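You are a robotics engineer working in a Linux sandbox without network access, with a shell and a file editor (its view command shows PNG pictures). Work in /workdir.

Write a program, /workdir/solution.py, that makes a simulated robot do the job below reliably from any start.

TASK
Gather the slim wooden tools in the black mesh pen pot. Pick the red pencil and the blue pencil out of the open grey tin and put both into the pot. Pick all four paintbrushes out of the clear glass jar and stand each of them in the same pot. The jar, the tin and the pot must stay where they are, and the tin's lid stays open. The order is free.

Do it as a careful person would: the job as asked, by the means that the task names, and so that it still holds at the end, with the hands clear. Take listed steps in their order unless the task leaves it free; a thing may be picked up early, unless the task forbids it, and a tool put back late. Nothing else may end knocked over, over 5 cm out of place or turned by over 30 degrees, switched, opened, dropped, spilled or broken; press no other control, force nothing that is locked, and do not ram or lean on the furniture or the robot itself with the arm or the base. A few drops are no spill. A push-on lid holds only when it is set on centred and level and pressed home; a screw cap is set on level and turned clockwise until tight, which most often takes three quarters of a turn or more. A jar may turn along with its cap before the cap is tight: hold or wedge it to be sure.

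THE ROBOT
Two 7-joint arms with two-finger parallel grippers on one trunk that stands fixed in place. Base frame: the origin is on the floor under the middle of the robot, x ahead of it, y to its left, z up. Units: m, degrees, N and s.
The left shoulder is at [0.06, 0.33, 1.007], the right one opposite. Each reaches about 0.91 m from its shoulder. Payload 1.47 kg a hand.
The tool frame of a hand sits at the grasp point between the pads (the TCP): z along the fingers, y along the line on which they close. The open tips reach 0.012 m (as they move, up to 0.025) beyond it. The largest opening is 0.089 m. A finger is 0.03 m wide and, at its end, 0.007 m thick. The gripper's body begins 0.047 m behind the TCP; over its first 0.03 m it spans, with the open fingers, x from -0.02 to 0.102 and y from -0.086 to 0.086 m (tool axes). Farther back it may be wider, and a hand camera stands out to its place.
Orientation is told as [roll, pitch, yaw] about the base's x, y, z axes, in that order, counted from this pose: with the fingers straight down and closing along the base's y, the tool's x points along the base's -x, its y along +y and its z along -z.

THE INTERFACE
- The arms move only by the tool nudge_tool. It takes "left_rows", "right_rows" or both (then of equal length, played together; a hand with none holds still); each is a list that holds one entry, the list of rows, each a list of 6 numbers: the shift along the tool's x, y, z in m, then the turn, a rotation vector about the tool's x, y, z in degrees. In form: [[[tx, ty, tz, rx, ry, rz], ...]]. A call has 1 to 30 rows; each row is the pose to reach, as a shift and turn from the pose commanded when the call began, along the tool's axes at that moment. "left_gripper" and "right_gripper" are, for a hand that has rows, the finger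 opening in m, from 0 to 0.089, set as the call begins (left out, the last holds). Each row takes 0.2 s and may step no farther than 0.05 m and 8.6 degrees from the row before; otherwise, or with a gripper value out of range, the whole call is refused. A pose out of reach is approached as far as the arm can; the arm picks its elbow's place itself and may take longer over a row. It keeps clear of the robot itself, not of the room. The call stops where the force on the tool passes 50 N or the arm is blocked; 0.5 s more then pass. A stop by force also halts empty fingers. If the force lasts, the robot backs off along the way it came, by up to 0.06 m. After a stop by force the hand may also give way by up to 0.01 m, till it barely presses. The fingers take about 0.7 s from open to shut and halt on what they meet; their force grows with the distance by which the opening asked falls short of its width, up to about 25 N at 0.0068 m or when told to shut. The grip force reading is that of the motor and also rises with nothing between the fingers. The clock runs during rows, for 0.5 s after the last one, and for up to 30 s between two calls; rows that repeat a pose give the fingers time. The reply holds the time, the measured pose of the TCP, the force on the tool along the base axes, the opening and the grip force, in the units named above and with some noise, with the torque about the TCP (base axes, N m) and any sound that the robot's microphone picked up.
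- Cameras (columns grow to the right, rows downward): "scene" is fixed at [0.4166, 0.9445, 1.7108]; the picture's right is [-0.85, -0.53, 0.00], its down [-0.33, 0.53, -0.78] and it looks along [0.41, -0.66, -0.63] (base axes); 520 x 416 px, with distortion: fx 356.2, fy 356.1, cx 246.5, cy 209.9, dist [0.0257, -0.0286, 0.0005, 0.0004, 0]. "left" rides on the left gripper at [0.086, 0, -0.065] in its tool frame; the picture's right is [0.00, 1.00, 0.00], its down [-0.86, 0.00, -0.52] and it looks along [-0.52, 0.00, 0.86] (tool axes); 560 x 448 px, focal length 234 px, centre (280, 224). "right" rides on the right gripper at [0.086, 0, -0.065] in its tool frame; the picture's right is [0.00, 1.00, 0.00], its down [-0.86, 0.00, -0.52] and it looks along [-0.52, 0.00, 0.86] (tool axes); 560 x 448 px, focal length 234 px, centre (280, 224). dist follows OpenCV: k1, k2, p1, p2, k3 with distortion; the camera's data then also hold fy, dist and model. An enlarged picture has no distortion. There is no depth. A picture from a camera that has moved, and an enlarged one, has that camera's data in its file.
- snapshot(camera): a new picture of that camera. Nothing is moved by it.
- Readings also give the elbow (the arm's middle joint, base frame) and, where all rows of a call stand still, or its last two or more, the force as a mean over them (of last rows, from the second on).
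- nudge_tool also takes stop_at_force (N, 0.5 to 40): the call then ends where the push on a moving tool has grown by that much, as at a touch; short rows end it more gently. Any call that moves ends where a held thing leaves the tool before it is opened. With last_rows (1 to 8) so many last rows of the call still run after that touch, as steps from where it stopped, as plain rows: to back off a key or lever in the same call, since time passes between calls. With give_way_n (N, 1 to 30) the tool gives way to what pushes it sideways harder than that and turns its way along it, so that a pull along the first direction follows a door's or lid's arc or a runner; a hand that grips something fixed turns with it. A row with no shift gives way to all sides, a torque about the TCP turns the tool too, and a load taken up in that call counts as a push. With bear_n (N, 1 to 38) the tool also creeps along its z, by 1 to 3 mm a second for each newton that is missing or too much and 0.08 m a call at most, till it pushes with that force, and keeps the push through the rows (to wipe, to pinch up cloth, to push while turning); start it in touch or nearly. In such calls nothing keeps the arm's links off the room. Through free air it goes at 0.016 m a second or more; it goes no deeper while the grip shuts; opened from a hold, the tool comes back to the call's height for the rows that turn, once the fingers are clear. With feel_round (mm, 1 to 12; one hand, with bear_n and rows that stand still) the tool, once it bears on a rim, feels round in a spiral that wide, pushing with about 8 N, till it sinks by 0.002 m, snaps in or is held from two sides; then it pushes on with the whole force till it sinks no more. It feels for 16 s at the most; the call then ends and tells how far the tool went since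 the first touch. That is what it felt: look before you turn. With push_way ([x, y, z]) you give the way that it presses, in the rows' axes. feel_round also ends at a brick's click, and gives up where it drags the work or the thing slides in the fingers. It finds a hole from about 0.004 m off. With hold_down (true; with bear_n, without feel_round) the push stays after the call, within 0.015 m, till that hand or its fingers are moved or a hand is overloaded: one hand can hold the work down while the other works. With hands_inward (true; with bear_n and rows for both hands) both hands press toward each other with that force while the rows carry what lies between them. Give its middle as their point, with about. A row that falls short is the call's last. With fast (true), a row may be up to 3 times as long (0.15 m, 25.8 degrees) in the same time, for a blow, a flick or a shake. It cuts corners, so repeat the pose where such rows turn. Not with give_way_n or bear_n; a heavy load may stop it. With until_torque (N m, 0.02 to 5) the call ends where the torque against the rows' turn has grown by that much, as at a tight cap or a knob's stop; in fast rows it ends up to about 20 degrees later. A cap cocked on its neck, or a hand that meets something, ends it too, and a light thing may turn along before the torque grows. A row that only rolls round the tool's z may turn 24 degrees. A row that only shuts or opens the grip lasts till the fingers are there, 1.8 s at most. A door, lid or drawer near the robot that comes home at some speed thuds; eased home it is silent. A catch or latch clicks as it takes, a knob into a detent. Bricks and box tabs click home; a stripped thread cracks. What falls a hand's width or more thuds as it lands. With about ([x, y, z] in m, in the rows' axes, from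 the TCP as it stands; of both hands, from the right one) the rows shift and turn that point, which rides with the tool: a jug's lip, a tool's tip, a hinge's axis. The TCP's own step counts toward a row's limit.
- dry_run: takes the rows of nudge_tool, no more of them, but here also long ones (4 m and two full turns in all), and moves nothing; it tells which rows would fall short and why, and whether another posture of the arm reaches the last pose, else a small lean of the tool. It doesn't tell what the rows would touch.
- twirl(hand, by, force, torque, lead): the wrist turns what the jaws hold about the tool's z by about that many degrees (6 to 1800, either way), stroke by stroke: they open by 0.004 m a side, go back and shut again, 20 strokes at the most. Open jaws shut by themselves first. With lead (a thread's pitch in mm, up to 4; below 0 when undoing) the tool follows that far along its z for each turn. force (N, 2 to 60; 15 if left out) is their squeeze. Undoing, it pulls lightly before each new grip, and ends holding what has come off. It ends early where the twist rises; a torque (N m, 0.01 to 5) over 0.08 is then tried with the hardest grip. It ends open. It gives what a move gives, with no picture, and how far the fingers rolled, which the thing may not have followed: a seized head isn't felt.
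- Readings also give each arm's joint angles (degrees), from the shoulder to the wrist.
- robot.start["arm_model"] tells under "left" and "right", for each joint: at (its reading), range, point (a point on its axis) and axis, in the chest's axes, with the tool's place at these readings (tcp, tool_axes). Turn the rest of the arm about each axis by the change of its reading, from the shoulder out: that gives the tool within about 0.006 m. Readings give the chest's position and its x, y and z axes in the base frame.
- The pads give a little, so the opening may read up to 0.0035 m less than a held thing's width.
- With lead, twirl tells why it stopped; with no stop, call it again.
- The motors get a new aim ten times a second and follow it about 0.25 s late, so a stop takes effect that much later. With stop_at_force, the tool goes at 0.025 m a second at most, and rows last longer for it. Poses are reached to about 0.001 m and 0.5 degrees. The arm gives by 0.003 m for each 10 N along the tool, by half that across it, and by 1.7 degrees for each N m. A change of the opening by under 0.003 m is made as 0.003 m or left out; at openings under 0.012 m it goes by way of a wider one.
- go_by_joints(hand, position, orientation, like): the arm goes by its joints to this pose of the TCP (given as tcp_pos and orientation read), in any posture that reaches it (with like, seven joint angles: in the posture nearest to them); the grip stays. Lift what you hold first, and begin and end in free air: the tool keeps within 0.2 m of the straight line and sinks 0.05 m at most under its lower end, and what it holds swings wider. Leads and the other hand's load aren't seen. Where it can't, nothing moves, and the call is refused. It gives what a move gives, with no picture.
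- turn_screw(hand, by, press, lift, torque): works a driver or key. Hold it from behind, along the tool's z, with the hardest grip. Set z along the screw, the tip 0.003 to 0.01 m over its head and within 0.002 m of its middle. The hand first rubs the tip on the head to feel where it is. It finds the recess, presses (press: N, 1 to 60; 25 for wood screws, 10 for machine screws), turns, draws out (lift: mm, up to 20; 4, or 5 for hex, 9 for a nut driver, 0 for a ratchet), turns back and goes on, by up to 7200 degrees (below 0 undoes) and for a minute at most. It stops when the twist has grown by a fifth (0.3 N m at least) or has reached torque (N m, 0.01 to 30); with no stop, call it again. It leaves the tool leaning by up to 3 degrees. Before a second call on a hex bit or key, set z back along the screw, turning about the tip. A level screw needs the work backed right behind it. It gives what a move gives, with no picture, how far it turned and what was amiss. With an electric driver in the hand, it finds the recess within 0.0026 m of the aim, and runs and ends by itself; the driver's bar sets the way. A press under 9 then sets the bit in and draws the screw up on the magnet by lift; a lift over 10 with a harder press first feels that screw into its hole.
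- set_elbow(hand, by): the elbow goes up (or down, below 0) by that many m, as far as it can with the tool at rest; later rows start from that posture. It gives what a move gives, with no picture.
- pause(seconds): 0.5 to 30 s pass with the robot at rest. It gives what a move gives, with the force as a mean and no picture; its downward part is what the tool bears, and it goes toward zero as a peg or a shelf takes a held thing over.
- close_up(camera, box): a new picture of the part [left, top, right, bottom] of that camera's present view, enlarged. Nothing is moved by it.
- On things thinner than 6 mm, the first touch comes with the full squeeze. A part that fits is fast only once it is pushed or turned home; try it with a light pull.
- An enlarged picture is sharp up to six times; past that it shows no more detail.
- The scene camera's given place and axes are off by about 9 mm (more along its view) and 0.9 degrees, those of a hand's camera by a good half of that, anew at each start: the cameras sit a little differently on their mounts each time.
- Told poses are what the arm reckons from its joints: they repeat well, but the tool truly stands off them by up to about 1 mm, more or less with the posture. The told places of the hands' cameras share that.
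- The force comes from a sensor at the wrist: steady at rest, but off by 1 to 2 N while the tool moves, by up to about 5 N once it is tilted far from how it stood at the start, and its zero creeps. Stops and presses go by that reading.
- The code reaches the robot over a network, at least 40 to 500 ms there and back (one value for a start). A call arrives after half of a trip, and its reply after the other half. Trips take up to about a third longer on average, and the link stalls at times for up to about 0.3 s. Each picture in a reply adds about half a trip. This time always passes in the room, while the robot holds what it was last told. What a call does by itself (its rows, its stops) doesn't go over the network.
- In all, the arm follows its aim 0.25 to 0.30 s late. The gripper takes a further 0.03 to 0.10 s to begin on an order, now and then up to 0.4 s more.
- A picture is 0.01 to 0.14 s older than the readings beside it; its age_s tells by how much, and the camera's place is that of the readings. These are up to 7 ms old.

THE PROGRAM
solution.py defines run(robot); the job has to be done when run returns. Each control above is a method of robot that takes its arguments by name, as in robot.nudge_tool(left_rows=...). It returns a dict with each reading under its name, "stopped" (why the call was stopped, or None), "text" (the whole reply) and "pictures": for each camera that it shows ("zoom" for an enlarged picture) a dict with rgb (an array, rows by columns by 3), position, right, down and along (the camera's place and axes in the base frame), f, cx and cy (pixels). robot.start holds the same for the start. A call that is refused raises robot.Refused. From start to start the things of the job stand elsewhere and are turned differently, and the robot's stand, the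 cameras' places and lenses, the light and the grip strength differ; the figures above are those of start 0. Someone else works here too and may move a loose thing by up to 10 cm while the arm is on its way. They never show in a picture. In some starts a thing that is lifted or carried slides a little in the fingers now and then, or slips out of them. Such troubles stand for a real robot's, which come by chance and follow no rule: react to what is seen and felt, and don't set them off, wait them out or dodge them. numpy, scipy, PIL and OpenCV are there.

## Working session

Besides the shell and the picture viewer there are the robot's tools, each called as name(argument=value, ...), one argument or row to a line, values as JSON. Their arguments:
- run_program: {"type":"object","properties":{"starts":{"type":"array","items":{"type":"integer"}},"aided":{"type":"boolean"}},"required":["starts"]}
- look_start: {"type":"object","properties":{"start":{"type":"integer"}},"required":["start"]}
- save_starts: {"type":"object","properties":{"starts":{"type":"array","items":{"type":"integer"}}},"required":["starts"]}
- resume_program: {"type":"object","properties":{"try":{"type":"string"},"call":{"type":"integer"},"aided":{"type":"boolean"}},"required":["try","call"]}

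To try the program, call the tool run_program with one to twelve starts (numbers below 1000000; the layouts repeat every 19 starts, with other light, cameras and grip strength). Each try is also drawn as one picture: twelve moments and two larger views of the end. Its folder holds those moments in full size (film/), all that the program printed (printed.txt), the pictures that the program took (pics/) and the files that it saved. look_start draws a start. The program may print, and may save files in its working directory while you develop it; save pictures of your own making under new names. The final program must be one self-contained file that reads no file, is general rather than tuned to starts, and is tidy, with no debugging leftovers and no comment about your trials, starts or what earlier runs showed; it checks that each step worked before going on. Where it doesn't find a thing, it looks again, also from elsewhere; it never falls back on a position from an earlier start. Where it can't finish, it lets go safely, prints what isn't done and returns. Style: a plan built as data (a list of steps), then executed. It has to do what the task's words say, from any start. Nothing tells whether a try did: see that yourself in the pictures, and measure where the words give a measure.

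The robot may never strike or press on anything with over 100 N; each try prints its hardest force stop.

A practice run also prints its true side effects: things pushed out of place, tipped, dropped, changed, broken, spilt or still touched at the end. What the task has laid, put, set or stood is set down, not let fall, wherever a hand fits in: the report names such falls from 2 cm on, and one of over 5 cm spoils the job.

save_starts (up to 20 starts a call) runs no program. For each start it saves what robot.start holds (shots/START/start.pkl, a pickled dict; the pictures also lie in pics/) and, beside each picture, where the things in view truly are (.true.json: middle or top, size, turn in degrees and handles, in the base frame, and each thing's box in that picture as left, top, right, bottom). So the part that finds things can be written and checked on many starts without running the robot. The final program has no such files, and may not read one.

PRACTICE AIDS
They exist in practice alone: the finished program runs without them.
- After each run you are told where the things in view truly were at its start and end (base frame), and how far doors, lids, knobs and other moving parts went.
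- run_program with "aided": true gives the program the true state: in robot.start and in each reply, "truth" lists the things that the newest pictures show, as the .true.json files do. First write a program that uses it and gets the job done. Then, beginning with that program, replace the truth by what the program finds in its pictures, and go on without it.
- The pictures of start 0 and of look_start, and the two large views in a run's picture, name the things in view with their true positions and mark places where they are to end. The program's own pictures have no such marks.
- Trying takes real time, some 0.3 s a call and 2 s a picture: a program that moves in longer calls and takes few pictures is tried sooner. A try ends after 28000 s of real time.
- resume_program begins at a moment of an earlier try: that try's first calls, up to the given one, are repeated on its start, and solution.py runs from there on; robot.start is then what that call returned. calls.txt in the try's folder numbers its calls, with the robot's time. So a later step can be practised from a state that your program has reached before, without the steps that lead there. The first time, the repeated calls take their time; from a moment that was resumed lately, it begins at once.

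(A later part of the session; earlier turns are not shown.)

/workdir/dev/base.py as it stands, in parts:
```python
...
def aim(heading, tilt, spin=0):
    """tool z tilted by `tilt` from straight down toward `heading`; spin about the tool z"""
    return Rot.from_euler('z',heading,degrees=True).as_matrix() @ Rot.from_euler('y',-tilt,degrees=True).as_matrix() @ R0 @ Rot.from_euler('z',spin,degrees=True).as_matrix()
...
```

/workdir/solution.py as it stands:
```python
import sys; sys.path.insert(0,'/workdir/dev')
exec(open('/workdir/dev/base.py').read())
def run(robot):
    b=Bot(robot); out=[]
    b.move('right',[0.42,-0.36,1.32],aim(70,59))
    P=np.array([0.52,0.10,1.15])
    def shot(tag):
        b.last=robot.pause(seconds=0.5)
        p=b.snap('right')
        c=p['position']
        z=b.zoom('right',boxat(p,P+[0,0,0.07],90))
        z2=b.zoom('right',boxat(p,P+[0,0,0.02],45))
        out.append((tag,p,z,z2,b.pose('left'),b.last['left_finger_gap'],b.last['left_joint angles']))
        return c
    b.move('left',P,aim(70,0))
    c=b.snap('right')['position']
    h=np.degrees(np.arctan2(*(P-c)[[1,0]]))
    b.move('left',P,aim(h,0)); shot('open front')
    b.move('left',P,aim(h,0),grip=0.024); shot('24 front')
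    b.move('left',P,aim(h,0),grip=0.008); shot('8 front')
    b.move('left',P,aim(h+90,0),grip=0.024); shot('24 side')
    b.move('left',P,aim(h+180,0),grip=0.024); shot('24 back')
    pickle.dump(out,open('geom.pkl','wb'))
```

View /workdir/dev/m.png

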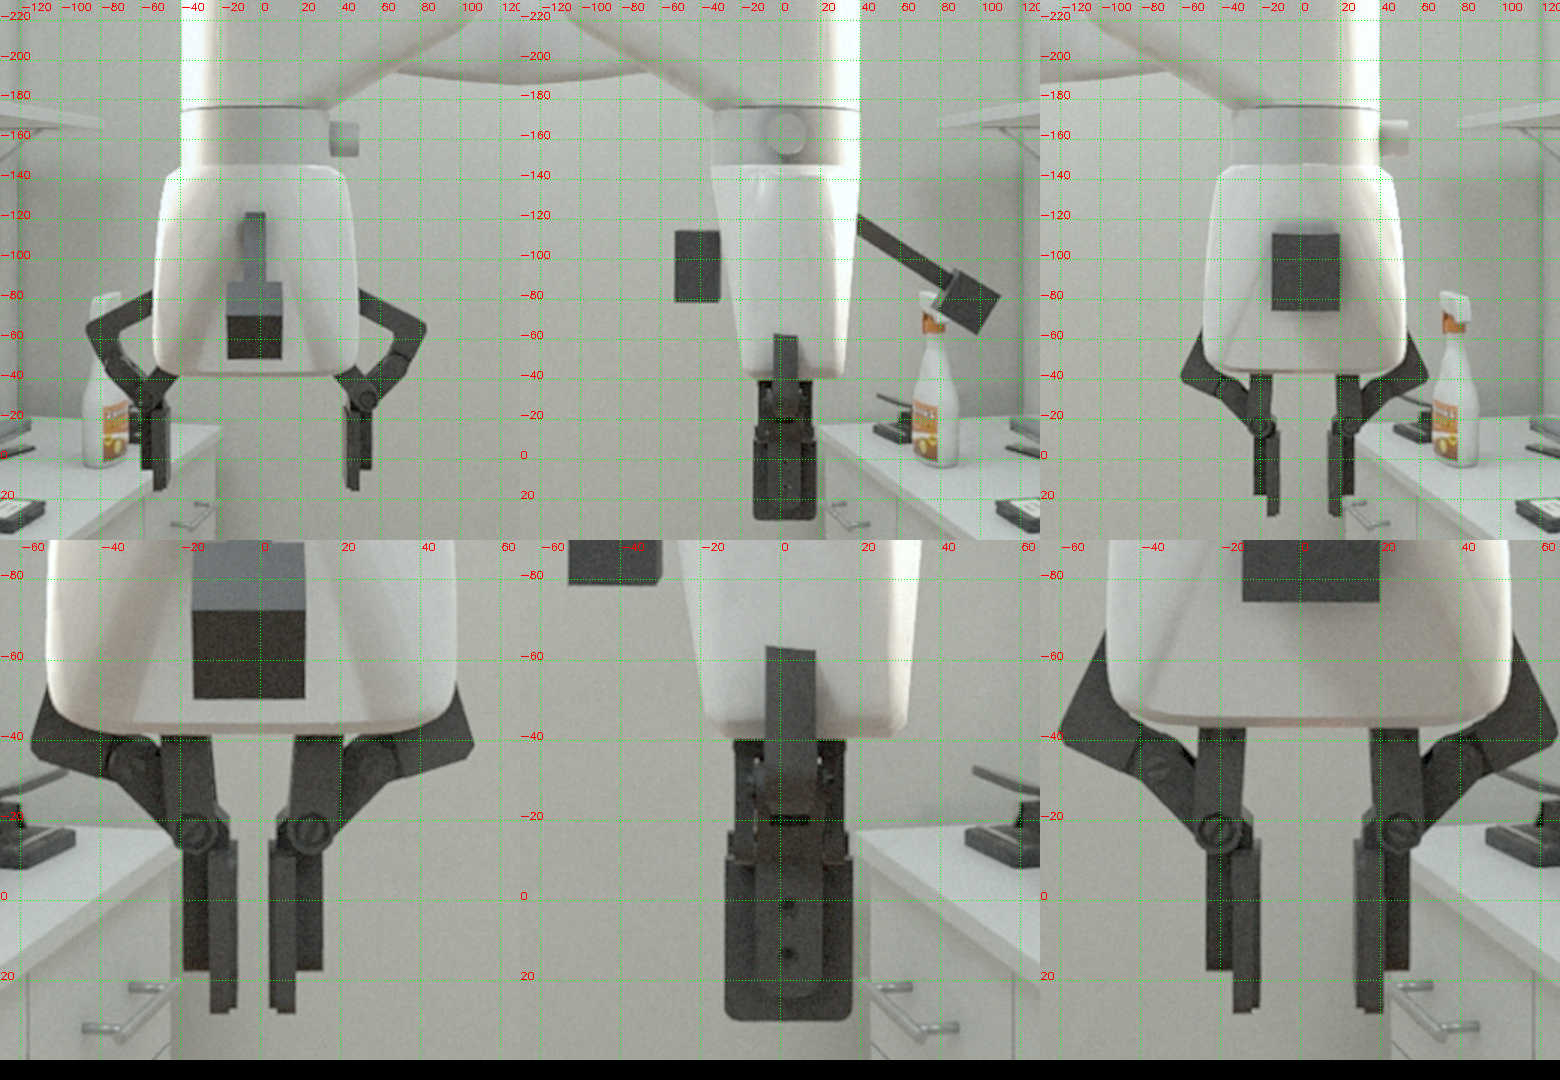

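```bash
mkdir -p /workdir/src; cd /workdir
cat > src/10_geometry.py <<'EOF'
# ---------------------------------------------------------------- geometry

UP = np.array([0.0, 0.0, 1.0])
FINGERS_DOWN = np.diag([-1.0, 1.0, -1.0])


def unit(v):
    v = np.asarray(v, float)
    return v / np.linalg.norm(v, axis=-1, keepdims=True)


def length(v):
    return np.linalg.norm(v, axis=-1)


def level(azimuth):
    """Horizontal unit vector at this azimuth (degrees)."""
    a = np.radians(azimuth)
    return np.stack([np.cos(a), np.sin(a), np.zeros_like(a)], -1)


def azimuth_of(v):
    return np.degrees(np.arctan2(v[..., 1], v[..., 0]))


def turn(axis, degrees):
    return Rotation.from_rotvec(unit(axis) * np.radians(degrees)).as_matrix()


def angle_between(a, b):
    return np.degrees(np.arccos(np.clip(unit(a) @ unit(b), -1, 1)))


def across(axis):
    """Two unit vectors square to the axis and to each other."""
    u = unit(np.cross(axis, UP if abs(axis[2]) < 0.9 else [1.0, 0.0, 0.0]))
    return u, np.cross(axis, u)


def line(a, b, spacing):
    return np.linspace(a, b, int(np.ceil(length(np.subtract(b, a)) / spacing)) + 1)


def ring(centre, radius, count):
    return centre + radius * level(np.arange(count) * 360.0 / count)


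def pose(position, axes):
    T = np.eye(4)
    T[:3, :3], T[:3, 3] = axes, position
    return T


def frame(position, y, z):
    """Pose with its z axis along z and its y axis as near to y as can be."""
    z = unit(z)
    x = unit(np.cross(y, z))
    return pose(position, np.column_stack([x, np.cross(z, x), z]))


def shifted(T, by):
    return pose(T[:3, 3] + by, T[:3, :3])


def carry(T, points):
    return points @ T[:3, :3].T + T[:3, 3]


def step_between(A, B):
    """Shift (m) and turn (degrees) from pose A to pose B, in A's axes."""
    D = np.linalg.inv(A) @ B
    return np.r_[D[:3, 3], Rotation.from_matrix(D[:3, :3]).as_rotvec(degrees=True)]


def stepped(A, step):
    return A @ pose(step[:3], Rotation.from_rotvec(step[3:], degrees=True).as_matrix())


def straight(waypoints, shift=0.02, angle=6.0):
    """Poses on straight lines through the waypoints, without the first one."""
    path = []
    for A, B in zip(waypoints, waypoints[1:]):
        step = step_between(A, B)
        n = int(max(1, np.ceil(length(step[:3]) / shift), np.ceil(length(step[3:]) / angle)))
        path += [stepped(A, step * (i + 1) / n) for i in range(n)]
    return path


def pointing(position, heading, tilt, spin=0.0):
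    """Fingers tilted from straight down toward the heading; at spin 0 the camera is on top."""
    axes = turn(UP, heading) @ turn([0, 1, 0], -tilt) @ FINGERS_DOWN @ turn(UP, 180 + spin)
    return pose(position, axes)


class Kinematics:
    """One arm's joints, for foreseeing which poses it reaches and where its links go."""

    EASY = np.radians([15, 0, 0, 70, 0, 50, 0])
    WEIGHT = np.array([0.4, 0.3, 1.0, 0.1, 0.6, 0.1, 0.25])

    def __init__(self, start, hand):
        model = start["arm_model"][hand]
        chest = pose(start["chest position"], np.transpose(start["chest axes"]))
        self.axes = unit(model["axis"]) @ chest[:3, :3].T
        self.points = carry(chest, np.array(model["point"]))
        self.at = np.radians(model["at"])
        self.low, self.high = np.radians(np.transpose(model["range"]) + [[6], [-6]])
        _, y, z = model["tool_axes"]
        self.tool = chest @ frame(model["tcp"], y, z)
        self.shoulder = self.points[0]

    def forward(self, q):
        """Tool poses, joint points and joint axes for an array of postures."""
        R, t = np.broadcast_to(np.eye(3), (len(q), 3, 3)), np.zeros((len(q), 3))
        points, axes = [], []
        for axis, point, by in zip(self.axes, self.points, (q - self.at).T):
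            points.append(R @ point + t)
            axes.append(R @ axis)
            R = R @ Rotation.from_rotvec(by[:, None] * axis).as_matrix()
            t = points[-1] - R @ point
        T = np.tile(np.eye(4), (len(q), 1, 1))
        T[:, :3, :3], T[:, :3, 3] = R @ self.tool[:3, :3], R @ self.tool[:3, 3] + t
        return T, np.stack(points, 1), np.stack(axes, 1)

    def solve(self, goals, q, rounds, relax=0.0):
        """Postures near q for the goal poses, and which of them are reached."""
        for i in range(rounds + 1):
            T, points, axes = self.forward(q)
            twist = Rotation.from_matrix(goals[:, :3, :3] @ T[:, :3, :3].transpose(0, 2, 1))
            miss = np.hstack([goals[:, :3, 3] - T[:, :3, 3], 0.3 * twist.as_rotvec()])
            if i == rounds:
                return q, length(miss) < 0.002
            J = np.concatenate([np.cross(axes, T[:, None, :3, 3] - points), 0.3 * axes], 2)
            inverse = J @ np.linalg.inv(J.transpose(0, 2, 1) @ J + 1e-4 * np.eye(6))
            drift = (relax if i < rounds - 4 else 0.0) * self.WEIGHT * (self.EASY - q)
            dq = drift + np.einsum("nij,nj->ni", inverse, miss - np.einsum("nij,ni->nj", J, drift))
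            dq /= np.maximum(1, np.abs(dq).max(1, keepdims=True) / 0.35)
            q = np.clip(q + dq, self.low, self.high)

    def postures(self, goals):
        """The easiest posture for each goal pose, and its strain (infinite if out of reach)."""
        seeds = self.EASY + np.radians([[0, 0, 0, 0, 0, 0, roll] for roll in (-110, 0, 110)])
        goals = np.asarray(goals)
        q, reached = self.solve(np.repeat(goals, len(seeds), 0), np.tile(seeds, (len(goals), 1)), 40, 0.5)
        near_limit = np.maximum(0, 0.35 - np.minimum(q - self.low, self.high - q))
        strain = (q - self.EASY) ** 2 @ self.WEIGHT + 20 * (near_limit ** 2).sum(1)
        strain = np.where(reached, strain, np.inf).reshape(len(goals), -1)
        best = strain.argmin(1) + np.arange(len(goals)) * len(seeds)
        return q[best], strain.min(1)

    def follow(self, q, path):
        """The postures along a path that begins near posture q, or None if it leaves the reach."""
        postures = []
        for T in path:
            found, reached = self.solve(T[None], q[None], 3)
            if not reached[0]:
                return None
            q = found[0]
            postures.append(q)
        return np.array(postures)
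EOF
cat > src/00_head.py <<'EOF'
"""Gathers the pencils from the tin and the paintbrushes from the jar in the pen pot."""

import itertools
from dataclasses import dataclass, replace

import cv2
import numpy as np
from scipy import ndimage, optimize
from scipy.spatial.transform import Rotation

EOF
cat > dev/t_kin.py <<'EOF'
import pickle,time
exec(open('src/00_head.py').read()); exec(open('src/10_geometry.py').read())
np.set_printoptions(precision=3,suppress=True,linewidth=150)
st=pickle.load(open('shots/0/start.pkl','rb'))
K={h:Kinematics(st,h) for h in('left','right')}
print(K['left'].forward(np.radians([[27.5, 15.3, -19.1, 85.0, 5.1, 80.5, -81.7]]))[0])
print(K['right'].forward(np.radians([[69.6, -38.9, -58.7, 145.7, -113.2, 32.3, -85.5]]))[0])
def t(h,p,*a):
    t0=time.time();q,s=K[h].postures([pointing(p,*a)]); print(h,p,a,np.degrees(q[0]).round(0),s.round(2), K[h].forward(q)[1][0,[3,4]].round(2).tolist())
for h in (-170,90,-90,0): t('left',[0.62,0.2,1.17],h,0)
for h in (90,-90): t('left',[0.672,0.22,0.83],h,0); t('left',[0.538,0.32,0.83],h,0)
for p in ([0.58,-0.2,0.93],[0.747,0.133,0.93],[0.524,-0.017,0.93]):
    for h in (-90,-60,-30,0,30): t('left',p,h,62)
for p in ([0.58,-0.2,0.97],[0.79,0.15,0.97],[0.524,-0.017,0.97]):
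    for h in (-30,0,30,60,90): t('right',p,h,50)
EOF
python3 dev/t_kin.py
```

```text
[[[ 0.002 -1.     0.     0.6  ]
  [-1.    -0.002 -0.001  0.219]
  [ 0.001 -0.    -1.     1.05 ]
  [ 0.     0.     0.     1.   ]]]
[[[-0.503  0.004  0.865  0.55 ]
  [ 0.005  1.    -0.001 -0.261]
  [-0.865  0.004 -0.503  1.021]
  [ 0.     0.     0.     1.   ]]]
left [0.62, 0.2, 1.17] (-170, 0) [  11.   34.    6.   34.   -4.  111. -156.] [2.4] [[0.26, 0.29, 1.22], [0.55, 0.22, 1.42]]
left [0.62, 0.2, 1.17] (90, 0) [ 15.  34.  -4.  34.   3. 112. 102.] [1.06] [[0.26, 0.28, 1.22], [0.55, 0.22, 1.42]]
left [0.62, 0.2, 1.17] (-90, 0) [ 12.  34.   3.  34.  -2. 111. -76.] [0.71] [[0.26, 0.28, 1.22], [0.55, 0.22, 1.42]]
left [0.62, 0.2, 1.17] (0, 0) [ 13.  34.  -1.  34.   0. 111.  13.] [0.28] [[0.26, 0.28, 1.22], [0.55, 0.22, 1.42]]
left [0.672, 0.22, 0.83] (90, 0) [16. 38. -7. 87.  5. 56. 97.] [0.88] [[0.27, 0.28, 1.21], [0.6, 0.23, 1.08]]
left [0.538, 0.32, 0.83] (90, 0) [  9.  13.  -7. 125.   3.  42.  89.] [0.74] [[0.18, 0.32, 1.28], [0.46, 0.32, 1.08]]
left [0.672, 0.22, 0.83] (-90, 0) [  7.  38.   4.  87.  -3.  55. -78.] [0.62] [[0.28, 0.3, 1.21], [0.6, 0.24, 1.08]]
left [0.538, 0.32, 0.83] (-90, 0) [  1.  13.  -0. 125.   0.  42. -89.] [0.73] [[0.18, 0.33, 1.28], [0.46, 0.32, 1.08]]
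left [0.58, -0.2, 0.93] (-90, 62) [  11.   45.   36.   86.   58.   31. -105.] [2.06] [[0.29, 0.25, 1.18], [0.51, 0.01, 1.06]]
left [0.58, -0.2, 0.93] (-60, 62) [ 15.  44.  29. 102. -29. -20.  -0.] [0.77] [[0.28, 0.24, 1.19], [0.45, 0.02, 0.98]]
left [0.58, -0.2, 0.93] (-30, 62) [  37.   35.   10.   91. -117.   18.  120.] [3.84] [[0.22, 0.2, 1.22], [0.44, -0.04, 1.08]]
left [0.58, -0.2, 0.93] (0, 62) [ 66.  41. -16.  84. -72.  41. 110.] [2.43] [[0.17, 0.12, 1.19], [0.37, -0.13, 1.07]]
left [0.58, -0.2, 0.93] (30, 62) [ 68.  71. -22.  33. -42.  81.  99.] [2.09] [[0.19, 0.07, 1.06], [0.36, -0.24, 1.06]]
left [0.747, 0.133, 0.93] (-90, 62) [ -12.   57.   22.   59.   46.   72. -106.] [1.81] [[0.33, 0.37, 1.13], [0.67, 0.34, 1.06]]
left [0.747, 0.133, 0.93] (-60, 62) [  -8.   36.   19.   93.   76.   38. -114.] [2.36] [[0.27, 0.34, 1.22], [0.59, 0.27, 1.07]]
left [0.747, 0.133, 0.93] (-30, 62) [  26.   30.  -11.   98.  124.   18. -127.] [4.24] [[0.24, 0.25, 1.23], [0.55, 0.18, 1.09]]
left [0.747, 0.133, 0.93] (0, 62) [   9.   30.    8.   98. -121.   19.  126.] [4.04] [[0.25, 0.29, 1.23], [0.55, 0.19, 1.09]]
left [0.747, 0.133, 0.93] (30, 62) [ 41.  37. -19.  92. -74.  40. 114.] [2.3] [[0.23, 0.2, 1.21], [0.54, 0.09, 1.07]]
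left [0.524, -0.017, 0.93] (-90, 62) [  12.   17.    9.  118.   80.   54. -127.] [2.53] [[0.19, 0.29, 1.27], [0.46, 0.18, 1.09]]
left [0.524, -0.017, 0.93] (-60, 62) [  30.    8.    2.  128.  121.   28. -138.] [4.28] [[0.14, 0.28, 1.29], [0.38, 0.12, 1.1]]
left [0.524, -0.017, 0.93] (-30, 62) [ 40.  17.   4. 142.  19. -42.  -9.] [0.6] [[0.16, 0.24, 1.27], [0.3, 0.1, 0.98]]
left [0.524, -0.017, 0.93] (0, 62) [  41.   10.    7.  127. -101.   42.  130.] [3.35] [[0.13, 0.26, 1.29], [0.33, 0.04, 1.09]]
left [0.524, -0.017, 0.93] (30, 62) [ 57.  23.  -1. 108. -70.  69. 127.] [2.44] [[0.15, 0.19, 1.25], [0.32, -0.06, 1.09]]
right [0.58, -0.2, 0.97] (-30, 50) [ 22.  -0.   3. 129. -70.  42. 107.] [1.89] [[0.11, -0.31, 1.3], [0.39, -0.18, 1.15]]
right [0.58, -0.2, 0.97] (0, 50) [-62. -18.  76. 146.  -8. -10.  30.] [2.9] [[0.07, -0.24, 1.29], [0.35, -0.24, 1.08]]
right [0.58, -0.2, 0.97] (30, 50) [ 18.  -4.  -0. 135.  91.   9. -99.] [2.44] [[0.09, -0.32, 1.3], [0.39, -0.23, 1.14]]
right [0.58, -0.2, 0.97] (60, 50) [   6.    0.   -3.  128.   69.   44. -108.] [1.88] [[0.11, -0.33, 1.3], [0.43, -0.31, 1.15]]
right [0.58, -0.2, 0.97] (90, 50) [  -7.   15.    2.  108.   53.   72. -118.] [1.71] [[0.18, -0.34, 1.28], [0.51, -0.37, 1.16]]
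right [0.79, 0.15, 0.97] (-30, 50) [ 51.  66. -26.  35. -21.  64.  79.] [inf] [[0.26, -0.12, 1.08], [0.52, 0.11, 1.1]]
right [0.79, 0.15, 0.97] (0, 50) [ 41.  78. -19.  13. -16.  51.  49.] [inf] [[0.3, -0.15, 1.02], [0.56, 0.08, 1.09]]
right [0.79, 0.15, 0.97] (30, 50) [34. 64. -2. 42. -4. 24.  7.] [0.47] [[0.3, -0.17, 1.09], [0.59, 0.02, 1.07]]
right [0.79, 0.15, 0.97] (60, 50) [ 26.  76.  19.  18.  12.  45. -42.] [inf] [[0.32, -0.18, 1.03], [0.63, -0.02, 1.08]]
right [0.79, 0.15, 0.97] (90, 50) [ 18.  75.  39.  22.   6.  62. -70.] [inf] [[0.33, -0.21, 1.04], [0.65, -0.07, 1.1]]
right [0.524, -0.017, 0.97] (-30, 50) [ 47.  12.   3. 112. -59.  62. 113.] [1.83] [[0.13, -0.24, 1.28], [0.34, 0.01, 1.15]]
right [0.524, -0.017, 0.97] (0, 50) [ 34.   1.   6. 128. -76.  31. 102.] [2.02] [[0.11, -0.29, 1.3], [0.35, -0.09, 1.14]]
right [0.524, -0.017, 0.97] (30, 50) [ 46.   2.  -1. 138.  52. -15. -41.] [1.01] [[0.11, -0.28, 1.3], [0.3, -0.09, 1.08]]
right [0.524, -0.017, 0.97] (60, 50) [ 27.   0.   5. 130.  81.  21. -99.] [2.12] [[0.1, -0.3, 1.3], [0.37, -0.14, 1.14]]
right [0.524, -0.017, 0.97] (90, 50) [  14.    9.    6.  118.   62.   53. -110.] [1.72] [[0.15, -0.3, 1.29], [0.45, -0.19, 1.15]]
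```

```bash
cd /workdir; python3 - <<'EOF'
s=open('src/10_geometry.py').read()
s=s.replace("""        self.low, self.high = np.radians(np.transpose(model["range"]) + [[6], [-6]])
""","""        self.low, self.high = np.radians(np.transpose(model["range"]) + [[6], [-6]])
        self.low[5] = np.radians(12)  # a straighter wrist would flip over
""")
open('src/10_geometry.py','w').write(s)
EOF
cat > src/20_world.py <<'EOF'
# ---------------------------------------------------------------- the things and the room they take

OPEN = 0.089
POT_RADIUS, POT_HEIGHT, POT_FLOOR = 0.040, 0.098, 0.004
JAR_RADIUS, JAR_HEIGHT = 0.032, 0.150
TIN_DEPTH, TIN_WIDTH, TIN_HEIGHT, TIN_FLOOR = 0.130, 0.190, 0.055, 0.002
LID_ANGLE, LID_THICKNESS = 105.0, 0.014


@dataclass(frozen=True)
class Kind:
    """A sort of tool. Distances run from its foot, the end that goes down into the pot."""
    name: str
    length: float
    radius: float
    paint: tuple
    ferrule: tuple
    grip_range: tuple
    colours: tuple


PENCIL = Kind("pencil", 0.172, 0.0038, (0.017, 0.150), (0.150, 0.163), (0.112, 0.138), ("red", "blue"))
BRUSH = Kind("brush", 0.225, 0.0040, (0.0, 0.165), (0.165, 0.198), (0.150, 0.186), ("red", "blue", "black"))


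@dataclass(frozen=True, eq=False)
class Stick:
    kind: Kind
    colour: str
    foot: np.ndarray
    axis: np.ndarray
    score: float = 0.0

    def at(self, distance):
        return self.foot + np.multiply.outer(distance, self.axis)

    @property
    def top(self):
        return self.at(self.kind.length)

    @property
    def middle(self):
        return self.at(self.kind.length / 2)

    @property
    def name(self):
        return f"{self.colour} {self.kind.name}"

    def moved(self, T):
        return replace(self, foot=carry(T, self.foot), axis=T[:3, :3] @ self.axis)

    def balls(self):
        return balls(line(self.foot, self.top, 0.008), self.kind.radius)

    def distance(self, points):
        along = np.clip((points - self.foot) @ self.axis, 0, self.kind.length)
        return length(points - self.at(along))


def balls(centres, radius):
    centres = np.reshape(centres, (-1, 3))
    return np.column_stack([centres, np.full(len(centres), radius)])


def lattice(xs, ys, zs):
    return np.stack(np.meshgrid(xs, ys, zs, indexing="ij"), -1)


def fingertip(opening):
    """How far the tips reach beyond the TCP; the fingers swing on parallel links."""
    return np.sqrt(0.055 ** 2 - (opening / 2 - 0.009) ** 2) - 0.030


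def hand_balls(opening):
    """The gripper as balls in its tool frame."""
    y, z = opening / 2, fingertip(opening)
    knuckle = [[0, y + 0.014, z - 0.050], [0, y + 0.027, z - 0.062], [0, y + 0.045, z - 0.068], [0, 0.046, -0.075]]
    half = np.vstack([
        balls(lattice(np.linspace(-0.0125, 0.0125, 5), [y + 0.0035], z - np.linspace(0.0035, 0.0375, 7)), 0.0035),
        balls(lattice([-0.004, 0.004], [y + 0.0085], z - np.linspace(0.015, 0.040, 4)), 0.005),
        balls(lattice([-0.008, 0, 0.008], [y + 0.009], [z - 0.046, z - 0.060]), 0.007),
        *[balls(line(a, b, 0.007), 0.007) for a, b in zip(knuckle, knuckle[1:])],
        balls(lattice([-0.011, 0.003, 0.017], [0.008, 0.025, 0.041], [-0.056]), 0.011),
        balls(lattice([0.002], [0.008, 0.027], [-0.075]), 0.027),
        balls(lattice([0.0], [0.018], [-0.100, -0.125]), 0.037),
        balls([0, 0.045, -0.163], 0.012)])
    middle = np.vstack([
        balls([[-0.042, 0, -0.090], [-0.042, 0, -0.107], [0.089, 0, -0.080]], 0.021),
        balls(line([0.035, 0, -0.120], [0.075, 0, -0.093], 0.016), 0.010),
        balls(line([0, 0, -0.160], [0, 0, -0.270], 0.03), 0.042)])
    return np.vstack([half, half * [1, -1, 1, 1], middle])


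def placed(poses, shape):
    """The balls of a shape at each of the poses."""
    poses = np.asarray(poses)
    centres = shape[:, :3] @ poses[:, :3, :3].transpose(0, 2, 1) + poses[:, None, :3, 3]
    return np.concatenate([centres, np.broadcast_to(shape[:, 3:], centres.shape[:2] + (1,))], 2)


def arm_balls(kinematics, postures):
    """Upper arm, forearm and wrist as balls for each posture."""
    points = kinematics.forward(postures)[1]
    shoulder, elbow, wrist, flange = (points[:, None, i] for i in (0, 3, 4, 6))
    t = np.linspace(0, 1, 6)[:, None]
    centres = np.concatenate([shoulder + t * (elbow - shoulder), elbow + t * (wrist - elbow), (wrist + flange) / 2], 1)
    radii = np.r_[np.full(7, 0.080), np.full(5, 0.065), 0.040]
    return np.concatenate([centres, np.broadcast_to(radii[:, None], centres.shape[:2] + (1,))], 2)


def box_distance(offsets, half):
    beyond = np.abs(offsets) - half
    return length(np.maximum(beyond, 0)) + np.minimum(beyond.max(-1), 0)


def tube_distance(points, base, radius, height, wall):
    out = length(points[..., :2] - base[:2]) - radius + wall / 2
    return box_distance(np.stack([out, points[..., 2] - base[2] - height / 2], -1), [wall / 2, height / 2])


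def lid_pose(tin):
    """The lid's frame: at the hinge, z up along the lid, x out of its back."""
    return tin @ pose([TIN_DEPTH / 2, 0, TIN_HEIGHT], turn([0, 1, 0], LID_ANGLE - 90))


def tin_distance(points, tin):
    p = carry(np.linalg.inv(tin), points)
    outline = box_distance(p[..., :2], [TIN_DEPTH / 2, TIN_WIDTH / 2])
    walls = box_distance(np.stack([outline, p[..., 2]], -1), [0.001, TIN_HEIGHT + 0.001])
    half = np.array([LID_THICKNESS / 2, TIN_WIDTH / 2 + 0.002, TIN_DEPTH / 2 + 0.003])
    return np.minimum(walls, box_distance(carry(np.linalg.inv(lid_pose(tin)), points) - half * [1, 0, 1], half))


@dataclass
class World:
    """What is known to stand on the table. The tin's x axis points to its hinge."""
    table: float = None
    pot: np.ndarray = None
    jar: np.ndarray = None
    tin: np.ndarray = None
    sticks: tuple = ()

    def room(self, shapes, table=True):
        """The least free distance around each set of balls."""
        points, gaps = shapes[..., :3], [np.ones(shapes.shape[:-1])]
        if table:
            gaps.append(points[..., 2] - self.table)
        if self.pot is not None:
            gaps.append(tube_distance(points, self.pot, POT_RADIUS, POT_HEIGHT, 0.003))
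        if self.jar is not None:
            gaps.append(tube_distance(points, self.jar, JAR_RADIUS, JAR_HEIGHT, 0.003))
        if self.tin is not None:
            gaps.append(tin_distance(points, self.tin))
        gaps += [stick.distance(points) - stick.kind.radius for stick in self.sticks]
        return (np.min(gaps, 0) - shapes[..., 3]).min(-1)

    def without(self, stick):
        return replace(self, sticks=tuple(s for s in self.sticks if s is not stick))
EOF
cat > src/30_hand.py <<'EOF'
# ---------------------------------------------------------------- moving a hand

class Trouble(Exception):
    """A step did not go as planned."""


class Hand:
    """One arm with its gripper and its camera."""

    def __init__(self, robot, name):
        self.robot, self.name, self.other = robot, name, None
        self.side = 1 if name == "left" else -1
        self.kinematics = Kinematics(robot.start, name)
        self.held = None
        self.read(robot.start)
        self.aim = self.pose
        first = robot.start["pictures"][name]
        self.mount = np.linalg.inv(self.pose) @ camera_pose(first)
        self.lens = first["f"], first["cx"], first["cy"], first["rgb"].shape[1], first["rgb"].shape[0]
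        self.mount_error = np.eye(4)

    def read(self, reply):
        axes = Rotation.from_euler("xyz", reply[f"{self.name}_orientation"], degrees=True).as_matrix()
        self.pose = pose(reply[f"{self.name}_tcp_pos"], axes @ FINGERS_DOWN)
        self.posture = np.radians(reply[f"{self.name}_joint angles"])
        self.opening = reply[f"{self.name}_finger_gap"]

    def shape(self):
        """The gripper and what it holds, as balls in the tool frame."""
        return np.vstack([hand_balls(self.opening)] + ([self.held.balls()] if self.held else []))

    def body(self):
        """Arm, gripper and load where they are now."""
        return np.vstack([placed([self.pose], self.shape())[0], arm_balls(self.kinematics, self.posture[None])[0]])

    def play(self, path, opening=None, **options):
        """Goes through the poses, one to a row; returns why it was stopped, if it was."""
        if opening is not None:
            options[f"{self.name}_gripper"] = float(opening)
        for first in range(0, len(path), 20):
            part = path[first:first + 20]
            options[f"{self.name}_rows"] = [[step_between(self.aim, T).tolist() for T in part]]
            reply = self.robot.nudge_tool(**options)
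            options.pop(f"{self.name}_gripper", None)
            self.read(reply)
            log("play", self, reply, part[-1])
            miss = step_between(part[-1], self.pose)
            if reply["stopped"] or length(miss[:3]) > 0.005 or length(miss[3:]) > 3:
                self.aim = self.pose
                return reply["stopped"] or "fell short"
            self.aim = stepped(part[-1], 0.3 * miss)
        return None

    def set_opening(self, opening):
        self.play([self.aim] * 5, opening)

    def room_from_other(self, shapes):
        other = self.other.body()
        other = other[other[:, 3] > 0.015]
        shapes = shapes[:, shapes[0, :, 3] > 0.0038]
        return (length(shapes[:, :, None, :3] - other[:, :3]) - shapes[:, :, None, 3] - other[:, 3]).min((1, 2))

    def room(self, world, poses, postures):
        """Free distance around hand, load and arm at each pose."""
        hand, arm = placed(poses, self.shape()), arm_balls(self.kinematics, postures)
        return np.minimum(world.room(hand), world.room(arm[:, 7:]))

    def route(self, world, goal, posture=None):
        """A clear path to the goal that rises no higher than it must, or None."""
        kin = self.kinematics
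        if posture is None:
            (posture,), (strain,) = kin.postures([goal])
            if np.isinf(strain):
                return None
        ends = self.room(world, [self.aim, goal], np.array([self.posture, posture]))
        needed = min(0.02, ends.min() - 0.002)
        lowest = min(self.aim[2, 3], goal[2, 3])
        for height in lowest + np.arange(0, 0.33, 0.04):
            up, over = (shifted(T, UP * max(0, height - T[2, 3])) for T in (self.aim, goal))
            rise, sink = straight([self.aim, up]), straight([goal, over])
            rising, sinking = kin.follow(self.posture, rise), kin.follow(posture, sink)
            if rising is None or sinking is None:
                continue
            swing = line(rising[-1], sinking[-1], 0.07)
            path = rise + list(kin.forward(swing)[0][1:-1]) + sink[::-1] + [goal]
            postures = np.vstack([rising, swing[1:-1], sinking[::-1], posture])
            whole = np.concatenate([placed(path, self.shape()), arm_balls(kin, postures)], 1)
            if self.room(world, path, postures).min() >= needed and self.room_from_other(whole).min() > 0.02:
                return paced([self.aim] + path, *((0.02, 6.0) if self.held else (0.04, 8.0)))
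        return None

    def travel(self, world, goal, posture=None):
        path = self.route(world, goal, posture)
        if path is None:
            raise Trouble(f"no clear way for the {self.name} hand")
        stopped = self.play(path + [goal])
        if stopped:
            raise Trouble(f"the {self.name} hand was stopped on its way: {stopped}")

    def camera_at(self, target, azimuth, elevation, distance, spin):
        """The tool pose from which the camera sees the target clear of the fingers."""
        sight = level(azimuth) * np.cos(np.radians(elevation)) - UP * np.sin(np.radians(elevation))
        axes = pointing(target, azimuth, 90 - elevation, spin)[:3, :3] @ turn([0, 1, 0], 18)
        return pose(target - distance * sight - axes @ self.mount[:3, 3], axes)

    def go_and_see(self, world, target, azimuth, elevation, distance):
        """Takes the camera as near to this view of the target as it can; tells whether it did."""
        changes = list(itertools.product((0, -15, 15, -30, 30), (0, 12, 24), (0, 0.06), range(-135, 181, 45)))
        goals = np.array([self.camera_at(target, azimuth + a, elevation + e, distance + d, spin)
                          for a, e, d, spin in changes])
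        postures, strain = self.kinematics.postures(goals)
        cost = strain + np.abs(changes)[:, :3] @ [0.1, 0.1, 15] + 0.3 * length(postures - self.posture)
        cost[self.room(world, goals, postures) < 0.03] = np.inf
        for i in np.argsort(cost)[:25]:
            path = self.route(world, goals[i], postures[i]) if np.isfinite(cost[i]) else None
            if path:
                return not self.play(path + [goals[i]])
        return False

    def picture(self, points=None):
        """A new picture, enlarged to the part that shows the points if any are given."""
        if points is None:
            return Picture(self.robot.snapshot(camera=self.name)["pictures"][self.name], self)
        f, cx, cy, width, height = self.lens
        seen = carry(np.linalg.inv(self.pose @ self.mount @ self.mount_error), points)
        pixels = f * seen[:, :2] / np.maximum(seen[:, 2:], 0.01) + [cx, cy]
        size = np.array([width, height])
        half = size / 2 * np.clip(1.1 * (np.ptp(pixels, axis=0) / size).max(), 0.2, 1)
        centre = np.clip((pixels.min(0) + pixels.max(0)) / 2, half, size - half)
        box = np.r_[centre - half, centre + half].round().tolist()
        return Picture(self.robot.close_up(camera=self.name, box=box)["pictures"]["zoom"], self)


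def paced(path, shift, angle):
    """The path in evenly spread rows no longer than this, without its first pose."""
    steps = [step_between(A, B) for A, B in zip(path, path[1:])]
    marks = np.cumsum([0] + [max(length(s[:3]) / shift, length(s[3:]) / angle, 1e-6) for s in steps])
    rows = []
    for mark in np.linspace(0, marks[-1], int(np.ceil(marks[-1])) + 1)[1:]:
        i = min(np.searchsorted(marks, mark), len(steps)) - 1
        rows.append(stepped(path[i], steps[i] * (mark - marks[i]) / (marks[i + 1] - marks[i])))
    return rows
EOF
cat > src/40_picture.py <<'EOF'
# ---------------------------------------------------------------- pictures

def camera_pose(data):
    return frame(data["position"], data["down"], data["along"])


class Picture:
    """A hand camera's picture, with the parts marked that the robot itself hides."""

    def __init__(self, data, hand):
        self.rgb, self.hand = data["rgb"], hand
        self.told = camera_pose(data)
        self.f, self.centre = data["f"], np.array([data["cx"], data["cy"]]) - 0.5
        self.robot = np.vstack([placed([hand.pose], hand_balls(hand.opening))[0],
                                placed([hand.other.pose], hand_balls(hand.other.opening))[0],
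                                arm_balls(hand.other.kinematics, hand.other.posture[None])[0]])
        log("picture", self)
EOF
cat > dev/devlog.py <<'EOF'
import pickle, time
LOG=[]
def log(what,*a):
    if what=='play':
        hand,reply,goal=a
        m=step_between(goal,hand.pose)
        print('  play',hand.name,'t=%.1f'%reply['time_s'],reply[hand.name+'_tcp_pos'],'miss %.1fmm %.1fdeg'%(1000*length(m[:3]),length(m[3:])),'gap',hand.opening,'F',reply[hand.name+'_wrist_force'],reply[hand.name+'_joint angles'],reply['stopped'] or '', reply.get('sound',''))
EOF
cat > dev/collect.py <<'EOF'
def run(robot):
    t0=time.time()
    L,R=Hand(robot,'left'),Hand(robot,'right'); L.other,R.other=R,L
    data={'start':{k:v for k,v in robot.start.items() if k!='pictures'},'pics':[]}
    def keep(tag,p):
        data['pics'].append(dict(tag=tag,hand=p.hand.name,rgb=p.rgb,told=p.told,f=p.f,centre=p.centre,robot=p.robot,tool=p.hand.pose,posture=p.hand.posture,opening=p.hand.opening))
    high=World(table=1.07)
    def go(h,w,T):
        q=h.kinematics.postures([T])[0][0]; h.travel(w,T); print('     planned',np.degrees(q).round(1))
    def survey(h):
        for x,y,z,hd,tilt,spin in [(0.52,0.20,1.16,0,0,150),(0.60,0.16,1.16,0,0,90),(0.62,0.24,1.16,0,25,0),(0.58,0.20,1.16,0,0,-90),(0.50,0.27,1.16,-80,40,0)]:
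            go(h,high,pointing([x,y*h.side,z],hd*h.side,tilt,spin*h.side))
            keep('survey',h.picture())
    def park(h): go(h,high,pointing([0.42,0.45*h.side,1.17],-60*h.side,15))
    park(R); survey(L); park(L); survey(R)
    tr=robot.snapshot(camera='scene')['truth']; data['truth']=tr
    br=np.array([t['centre'] for t in tr if t['name']=='art brush']); jar=np.r_[br.mean(0)[:2]-[0.015,-0.0045],0.8]
    pe=np.array([t['centre'] for t in tr if t['name']=='pencil']); tin=pose(np.r_[pe[:,0].max(),pe[0,1],0.8],np.eye(3))
    pot=[np.r_[t.get('centre',t.get('top'))[:2],0.8] for t in tr if t['name']=='pen pot']
    w=World(table=1.02)
    box=np.vstack([ring(jar+UP*0.24,0.07,8),ring(jar,0.04,8)])
    for az in (70,10,-50):
        print(R.go_and_see(w,jar+UP*0.15,az,40,0.32)); keep('jar',R.picture(box))
    print(L.go_and_see(w,jar+UP*0.15,-85,35,0.42)); keep('jar',L.picture(box))
    if pot:
        pot=pot[0]; box=np.vstack([ring(pot+UP*0.2,0.09,8),ring(pot,0.05,8)])
        print(L.go_and_see(w,pot+UP*0.1,-80,45,0.38)); keep('pot',L.picture(box))
        print(R.go_and_see(w,pot+UP*0.1,80,45,0.38)); keep('pot',R.picture(box))
    park(R)
    box=carry(tin,lattice([-.08,.08],[-.11,.11],[0,.06]).reshape(-1,3))
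    for az in (-70,70):
        print(L.go_and_see(w,tin[:3,3],az,65,0.33)); keep('tin',L.picture(box))
    data['truth2']=robot.snapshot(camera='scene')['truth']
    pickle.dump(data,open('data.pkl','wb'))
    print('real',time.time()-t0)
EOF
cat src/00_head.py dev/devlog.py src/10_geometry.py src/20_world.py src/30_hand.py src/40_picture.py dev/collect.py > solution.py
```

```text
(no output)
```

run_program(
  starts=[0],
  aided=true,
)

```text
start 0: the program ran to its end; ended at 80 s after 44 calls; force stops 0; side effects: none; picture: runs/004_start0/film.png
truly, at the start (base frame, m): art brush middle [0.681, -0.28, 0.926], turned -72.0 degrees; pen pot top [0.579, -0.202, 0.804], turned 10.0 degrees; display stand middle [1.288, 0.561, 0.935], turned 101.0 degrees; art brush middle [0.692, -0.274, 0.926], turned -40.0 degrees; art brush middle [0.697, -0.257, 0.926], turned 7.0 degrees; art brush middle [0.69, -0.247, 0.924], turned 4.0 degrees; pencil middle [0.672, 0.22, 0.806], turned -90.0 degrees; pencil middle [0.638, 0.22, 0.806], turned -90.0 degrees; pen pot middle [0.579, -0.202, 0.849], turned 10.0 degrees; brush jar middle [0.675, -0.26, 0.875], turned -90.0 degrees
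truly, at the end (base frame, m): pen pot top [0.579, -0.202, 0.804], turned 10.0 degrees; display stand middle [1.288, 0.561, 0.935], turned 101.0 degrees; pencil middle [0.672, 0.22, 0.806], turned -90.0 degrees; pencil middle [0.638, 0.22, 0.806], turned -90.0 degrees; cash tin lid middle [0.756, 0.22, 0.924], turned to 105.0 degrees (shut 0.0, open 105.0); cash tin middle [0.672, 0.22, 0.829], turned -90.0 degrees; smeared price tag middle [0.837, 0.365, 0.802], turned -81.0 degrees; pen pot middle [0.579, -0.202, 0.849], turned 10.0 degrees; brush jar middle [0.675, -0.26, 0.875], turned -90.0 degrees
truly, parts that move: cash tin lid turns from 0 (shut) to 105 (open) degrees: 105 at the start, 105 to 105 on the way, 105 at the end
 1.300e+00  8.120e+01 -1.000e-01  9.550e+01
 -1.342e+02]
  play right t=29.9 [0.6001, -0.1592, 1.1598] miss 0.8mm 0.1deg gap 0.0887 F [-0.2, -0.1, 0.4] [43.6, 33.9, -53.3, 47.3, 28.2, 108.6, -84.9]  
     planned [ 15.6  26.8   3.4  48.5  -1.6 104.7 -71.8]
  play right t=33.3 [0.6194, -0.2398, 1.1604] miss 0.7mm 0.3deg gap 0.0887 F [-0.2, 0.0, 0.5] [92.9, 26.3, -101.1, 93.9, 29.6, 66.6, -9.6]  
     planned [11.9 -0.8 -1.1 95.1 -5.2 61.2 12.3]
  play right t=37.1 [0.5802, -0.1997, 1.16] miss 0.4mm 0.1deg gap 0.0887 F [-0.3, -0.3, 0.1] [59.3, 39.6, -87.2, 60.0, 42.8, 111.1, 81.3]  
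     planned [ 16.8  17.1  -3.7  63.1   1.1  99.9 103.4]
  play right t=41.9 [0.5275, -0.294, 1.2011] miss 0.5mm 0.2deg gap 0.0887 F [-0.1, 0.8, 0.7] [47.5, -2.7, -61.3, 88.8, 37.5, 95.5, -60.8]  
  play right t=43.7 [0.5, -0.27, 1.1595] miss 0.5mm 0.4deg gap 0.0887 F [-0.4, 0.8, 0.6] [51.1, -20.0, -52.2, 107.0, 24.4, 78.9, -83.7]  
     planned [  2.3 -10.5 -13.3 105.1  37.7  86.6 -93.6]
  play right t=48.7 [0.5829, -0.3854, 1.1327] miss 0.4mm 0.3deg gap 0.0887 F [-0.5, 0.3, 0.5] [24.4, -5.7, -42.1, 105.0, 34.9, 66.9, 42.4]  
True
  play right t=51.6 [0.5198, -0.2431, 1.1325] miss 0.6mm 0.1deg gap 0.0887 F [-0.4, 0.1, 0.6] [8.0, -27.4, 7.0, 130.9, -19.0, 42.0, 156.2]  
True
  play right t=56.6 [0.5138, -0.1787, 1.1001] miss 0.6mm 0.3deg gap 0.0887 F [-0.3, -0.6, 1.1] [26.9, -19.2, 5.8, 128.8, -50.3, 53.7, 40.1]  
  play right t=58.2 [0.5136, -0.1641, 1.0991] miss 0.2mm 0.2deg gap 0.0887 F [0.0, -0.6, 1.0] [29.3, -17.7, 6.7, 128.6, -55.7, 55.5, 15.4]  
True
  play left t=62.1 [0.5875, 0.0056, 1.1397] miss 1.0mm 0.2deg gap 0.0887 F [-0.2, -0.1, 0.1] [26.1, -0.2, -1.8, 109.3, 60.0, 37.6, -0.1]  
True
  play left t=64.0 [0.4727, 0.0333, 1.1483] miss 0.8mm 0.3deg gap 0.0887 F [-0.3, 0.1, 0.0] [24.2, -22.9, 6.0, 128.8, 38.0, 34.6, 24.1]  
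True
  play right t=68.5 [0.5054, -0.3675, 1.1373] miss 0.4mm 0.1deg gap 0.0887 F [-0.6, 0.6, 0.1] [15.9, -18.0, -30.7, 113.0, 24.3, 72.5, 40.3]  
True
  play right t=72.7 [0.4201, -0.4497, 1.1694] miss 0.7mm 0.4deg gap 0.0887 F [-0.5, 0.6, 0.2] [32.6, -28.2, -42.7, 103.6, -5.0, 91.9, -68.1]  
     planned [ -3.9 -19.  -18.7 103.3   8.9  92.6 -81.2]
  play left t=75.3 [0.5995, 0.2867, 1.0937] miss 0.7mm 0.2deg gap 0.0887 F [0.1, 0.4, 0.4] [2.7, -1.1, -0.4, 102.7, 6.8, 62.1, 67.8]  
True
  play left t=80.0 [0.6005, 0.154, 1.0939] miss 0.6mm 0.2deg gap 0.0887 F [-0.1, 0.3, -0.2] [12.0, 7.9, 11.8, 90.9, -15.1, 70.0, -40.4]  
True
real 66.31335878372192
```

```bash
cd /workdir; d=$(ls -d runs/* | tail -1); cut -c1-210 $d/printed.txt
```

```text
  play right t=4.0 [0.4196, -0.4503, 1.1704] miss 0.6mm 0.2deg gap 0.0887 F [-0.6, 0.0, 0.2] [42.2, -32.7, -47.3, 103.0, -10.2, 93.1, -63.0]  
     planned [ -3.9 -19.  -18.7 103.3   8.9  92.6 -81.2]
  play left t=6.5 [0.5196, 0.2009, 1.1604] miss 1.1mm 0.3deg gap 0.0887 F [0.0, 0.0, -0.1] [24.3, 3.0, -9.2, 81.5, 0.7, 95.4, -134.6]  
     planned [ 1.460e+01  3.200e+00  1.200e+00  8.130e+01 -1.000e-01  9.550e+01
 -1.342e+02]
  play left t=9.0 [0.5997, 0.1599, 1.1593] miss 0.8mm 0.1deg gap 0.0887 F [0.0, 0.0, 0.1] [24.5, 27.0, -12.5, 48.8, 5.8, 104.8, -75.1]  
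     planned [ 15.6  26.7   3.4  48.7  -1.6 104.6 -71.8]
  play left t=12.4 [0.6201, 0.2396, 1.16] miss 0.4mm 0.3deg gap 0.0887 F [-0.2, 0.1, 0.0] [31.2, -1.0, -20.3, 95.2, -5.3, 61.1, 12.1]  
     planned [11.9 -0.8 -1.1 95.1 -5.2 61.2 12.3]
  play left t=15.8 [0.5802, 0.2002, 1.1598] miss 0.3mm 0.1deg gap 0.0887 F [-0.1, 0.3, 0.1] [34.6, 18.7, -28.8, 63.0, 9.0, 100.4, 98.9]  
     planned [ 16.7  17.1  -3.7  63.1   1.1  99.9 103.4]
  play left t=20.6 [0.5112, 0.2657, 1.1597] miss 0.8mm 0.2deg gap 0.0887 F [-0.2, 0.0, 0.2] [17.5, -7.3, -25.1, 99.8, 32.3, 87.7, -67.1]  
  play left t=22.1 [0.5, 0.2698, 1.1597] miss 0.4mm 0.2deg gap 0.0887 F [0.2, -0.1, 0.1] [18.2, -12.0, -26.9, 105.8, 34.8, 84.4, -91.5]  
     planned [  2.3 -10.5 -13.3 105.2  37.7  86.6 -93.6]
  play left t=24.1 [0.4199, 0.4502, 1.1697] miss 0.4mm 0.2deg gap 0.0887 F [-0.1, -0.2, -0.1] [9.0, -21.1, -28.1, 103.6, 4.9, 91.9, -77.4]  
     planned [ -3.9 -19.  -18.7 103.3   8.8  92.6 -81.2]
  play right t=27.3 [0.5207, -0.1998, 1.1597] miss 0.8mm 0.2deg gap 0.0887 F [-0.3, -0.4, 0.4] [64.5, 4.8, -52.1, 81.5, 3.9, 95.3, -137.2]  
     planned [ 1.460e+01  3.200e+00  1.300e+00  8.120e+01 -1.000e-01  9.550e+01
 -1.342e+02]
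  play right t=29.9 [0.6001, -0.1592, 1.1598] miss 0.8mm 0.1deg gap 0.0887 F [-0.2, -0.1, 0.4] [43.6, 33.9, -53.3, 47.3, 28.2, 108.6, -84.9]  
     planned [ 15.6  26.8   3.4  48.5  -1.6 104.7 -71.8]
  play right t=33.3 [0.6194, -0.2398, 1.1604] miss 0.7mm 0.3deg gap 0.0887 F [-0.2, 0.0, 0.5] [92.9, 26.3, -101.1, 93.9, 29.6, 66.6, -9.6]  
     planned [11.9 -0.8 -1.1 95.1 -5.2 61.2 12.3]
  play right t=37.1 [0.5802, -0.1997, 1.16] miss 0.4mm 0.1deg gap 0.0887 F [-0.3, -0.3, 0.1] [59.3, 39.6, -87.2, 60.0, 42.8, 111.1, 81.3]  
     planned [ 16.8  17.1  -3.7  63.1   1.1  99.9 103.4]
  play right t=41.9 [0.5275, -0.294, 1.2011] miss 0.5mm 0.2deg gap 0.0887 F [-0.1, 0.8, 0.7] [47.5, -2.7, -61.3, 88.8, 37.5, 95.5, -60.8]  
  play right t=43.7 [0.5, -0.27, 1.1595] miss 0.5mm 0.4deg gap 0.0887 F [-0.4, 0.8, 0.6] [51.1, -20.0, -52.2, 107.0, 24.4, 78.9, -83.7]  
     planned [  2.3 -10.5 -13.3 105.1  37.7  86.6 -93.6]
  play right t=48.7 [0.5829, -0.3854, 1.1327] miss 0.4mm 0.3deg gap 0.0887 F [-0.5, 0.3, 0.5] [24.4, -5.7, -42.1, 105.0, 34.9, 66.9, 42.4]  
True
  play right t=51.6 [0.5198, -0.2431, 1.1325] miss 0.6mm 0.1deg gap 0.0887 F [-0.4, 0.1, 0.6] [8.0, -27.4, 7.0, 130.9, -19.0, 42.0, 156.2]  
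True
  play right t=56.6 [0.5138, -0.1787, 1.1001] miss 0.6mm 0.3deg gap 0.0887 F [-0.3, -0.6, 1.1] [26.9, -19.2, 5.8, 128.8, -50.3, 53.7, 40.1]  
  play right t=58.2 [0.5136, -0.1641, 1.0991] miss 0.2mm 0.2deg gap 0.0887 F [0.0, -0.6, 1.0] [29.3, -17.7, 6.7, 128.6, -55.7, 55.5, 15.4]  
True
  play left t=62.1 [0.5875, 0.0056, 1.1397] miss 1.0mm 0.2deg gap 0.0887 F [-0.2, -0.1, 0.1] [26.1, -0.2, -1.8, 109.3, 60.0, 37.6, -0.1]  
True
  play left t=64.0 [0.4727, 0.0333, 1.1483] miss 0.8mm 0.3deg gap 0.0887 F [-0.3, 0.1, 0.0] [24.2, -22.9, 6.0, 128.8, 38.0, 34.6, 24.1]  
True
  play right t=68.5 [0.5054, -0.3675, 1.1373] miss 0.4mm 0.1deg gap 0.0887 F [-0.6, 0.6, 0.1] [15.9, -18.0, -30.7, 113.0, 24.3, 72.5, 40.3]  
True
  play right t=72.7 [0.4201, -0.4497, 1.1694] miss 0.7mm 0.4deg gap 0.0887 F [-0.5, 0.6, 0.2] [32.6, -28.2, -42.7, 103.6, -5.0, 91.9, -68.1]  
     planned [ -3.9 -19.  -18.7 103.3   8.9  92.6 -81.2]
  play left t=75.3 [0.5995, 0.2867, 1.0937] miss 0.7mm 0.2deg gap 0.0887 F [0.1, 0.4, 0.4] [2.7, -1.1, -0.4, 102.7, 6.8, 62.1, 67.8]  
True
  play left t=80.0 [0.6005, 0.154, 1.0939] miss 0.6mm 0.2deg gap 0.0887 F [-0.1, 0.3, -0.2] [12.0, 7.9, 11.8, 90.9, -15.1, 70.0, -40.4]  
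True
real 66.31335878372192
```

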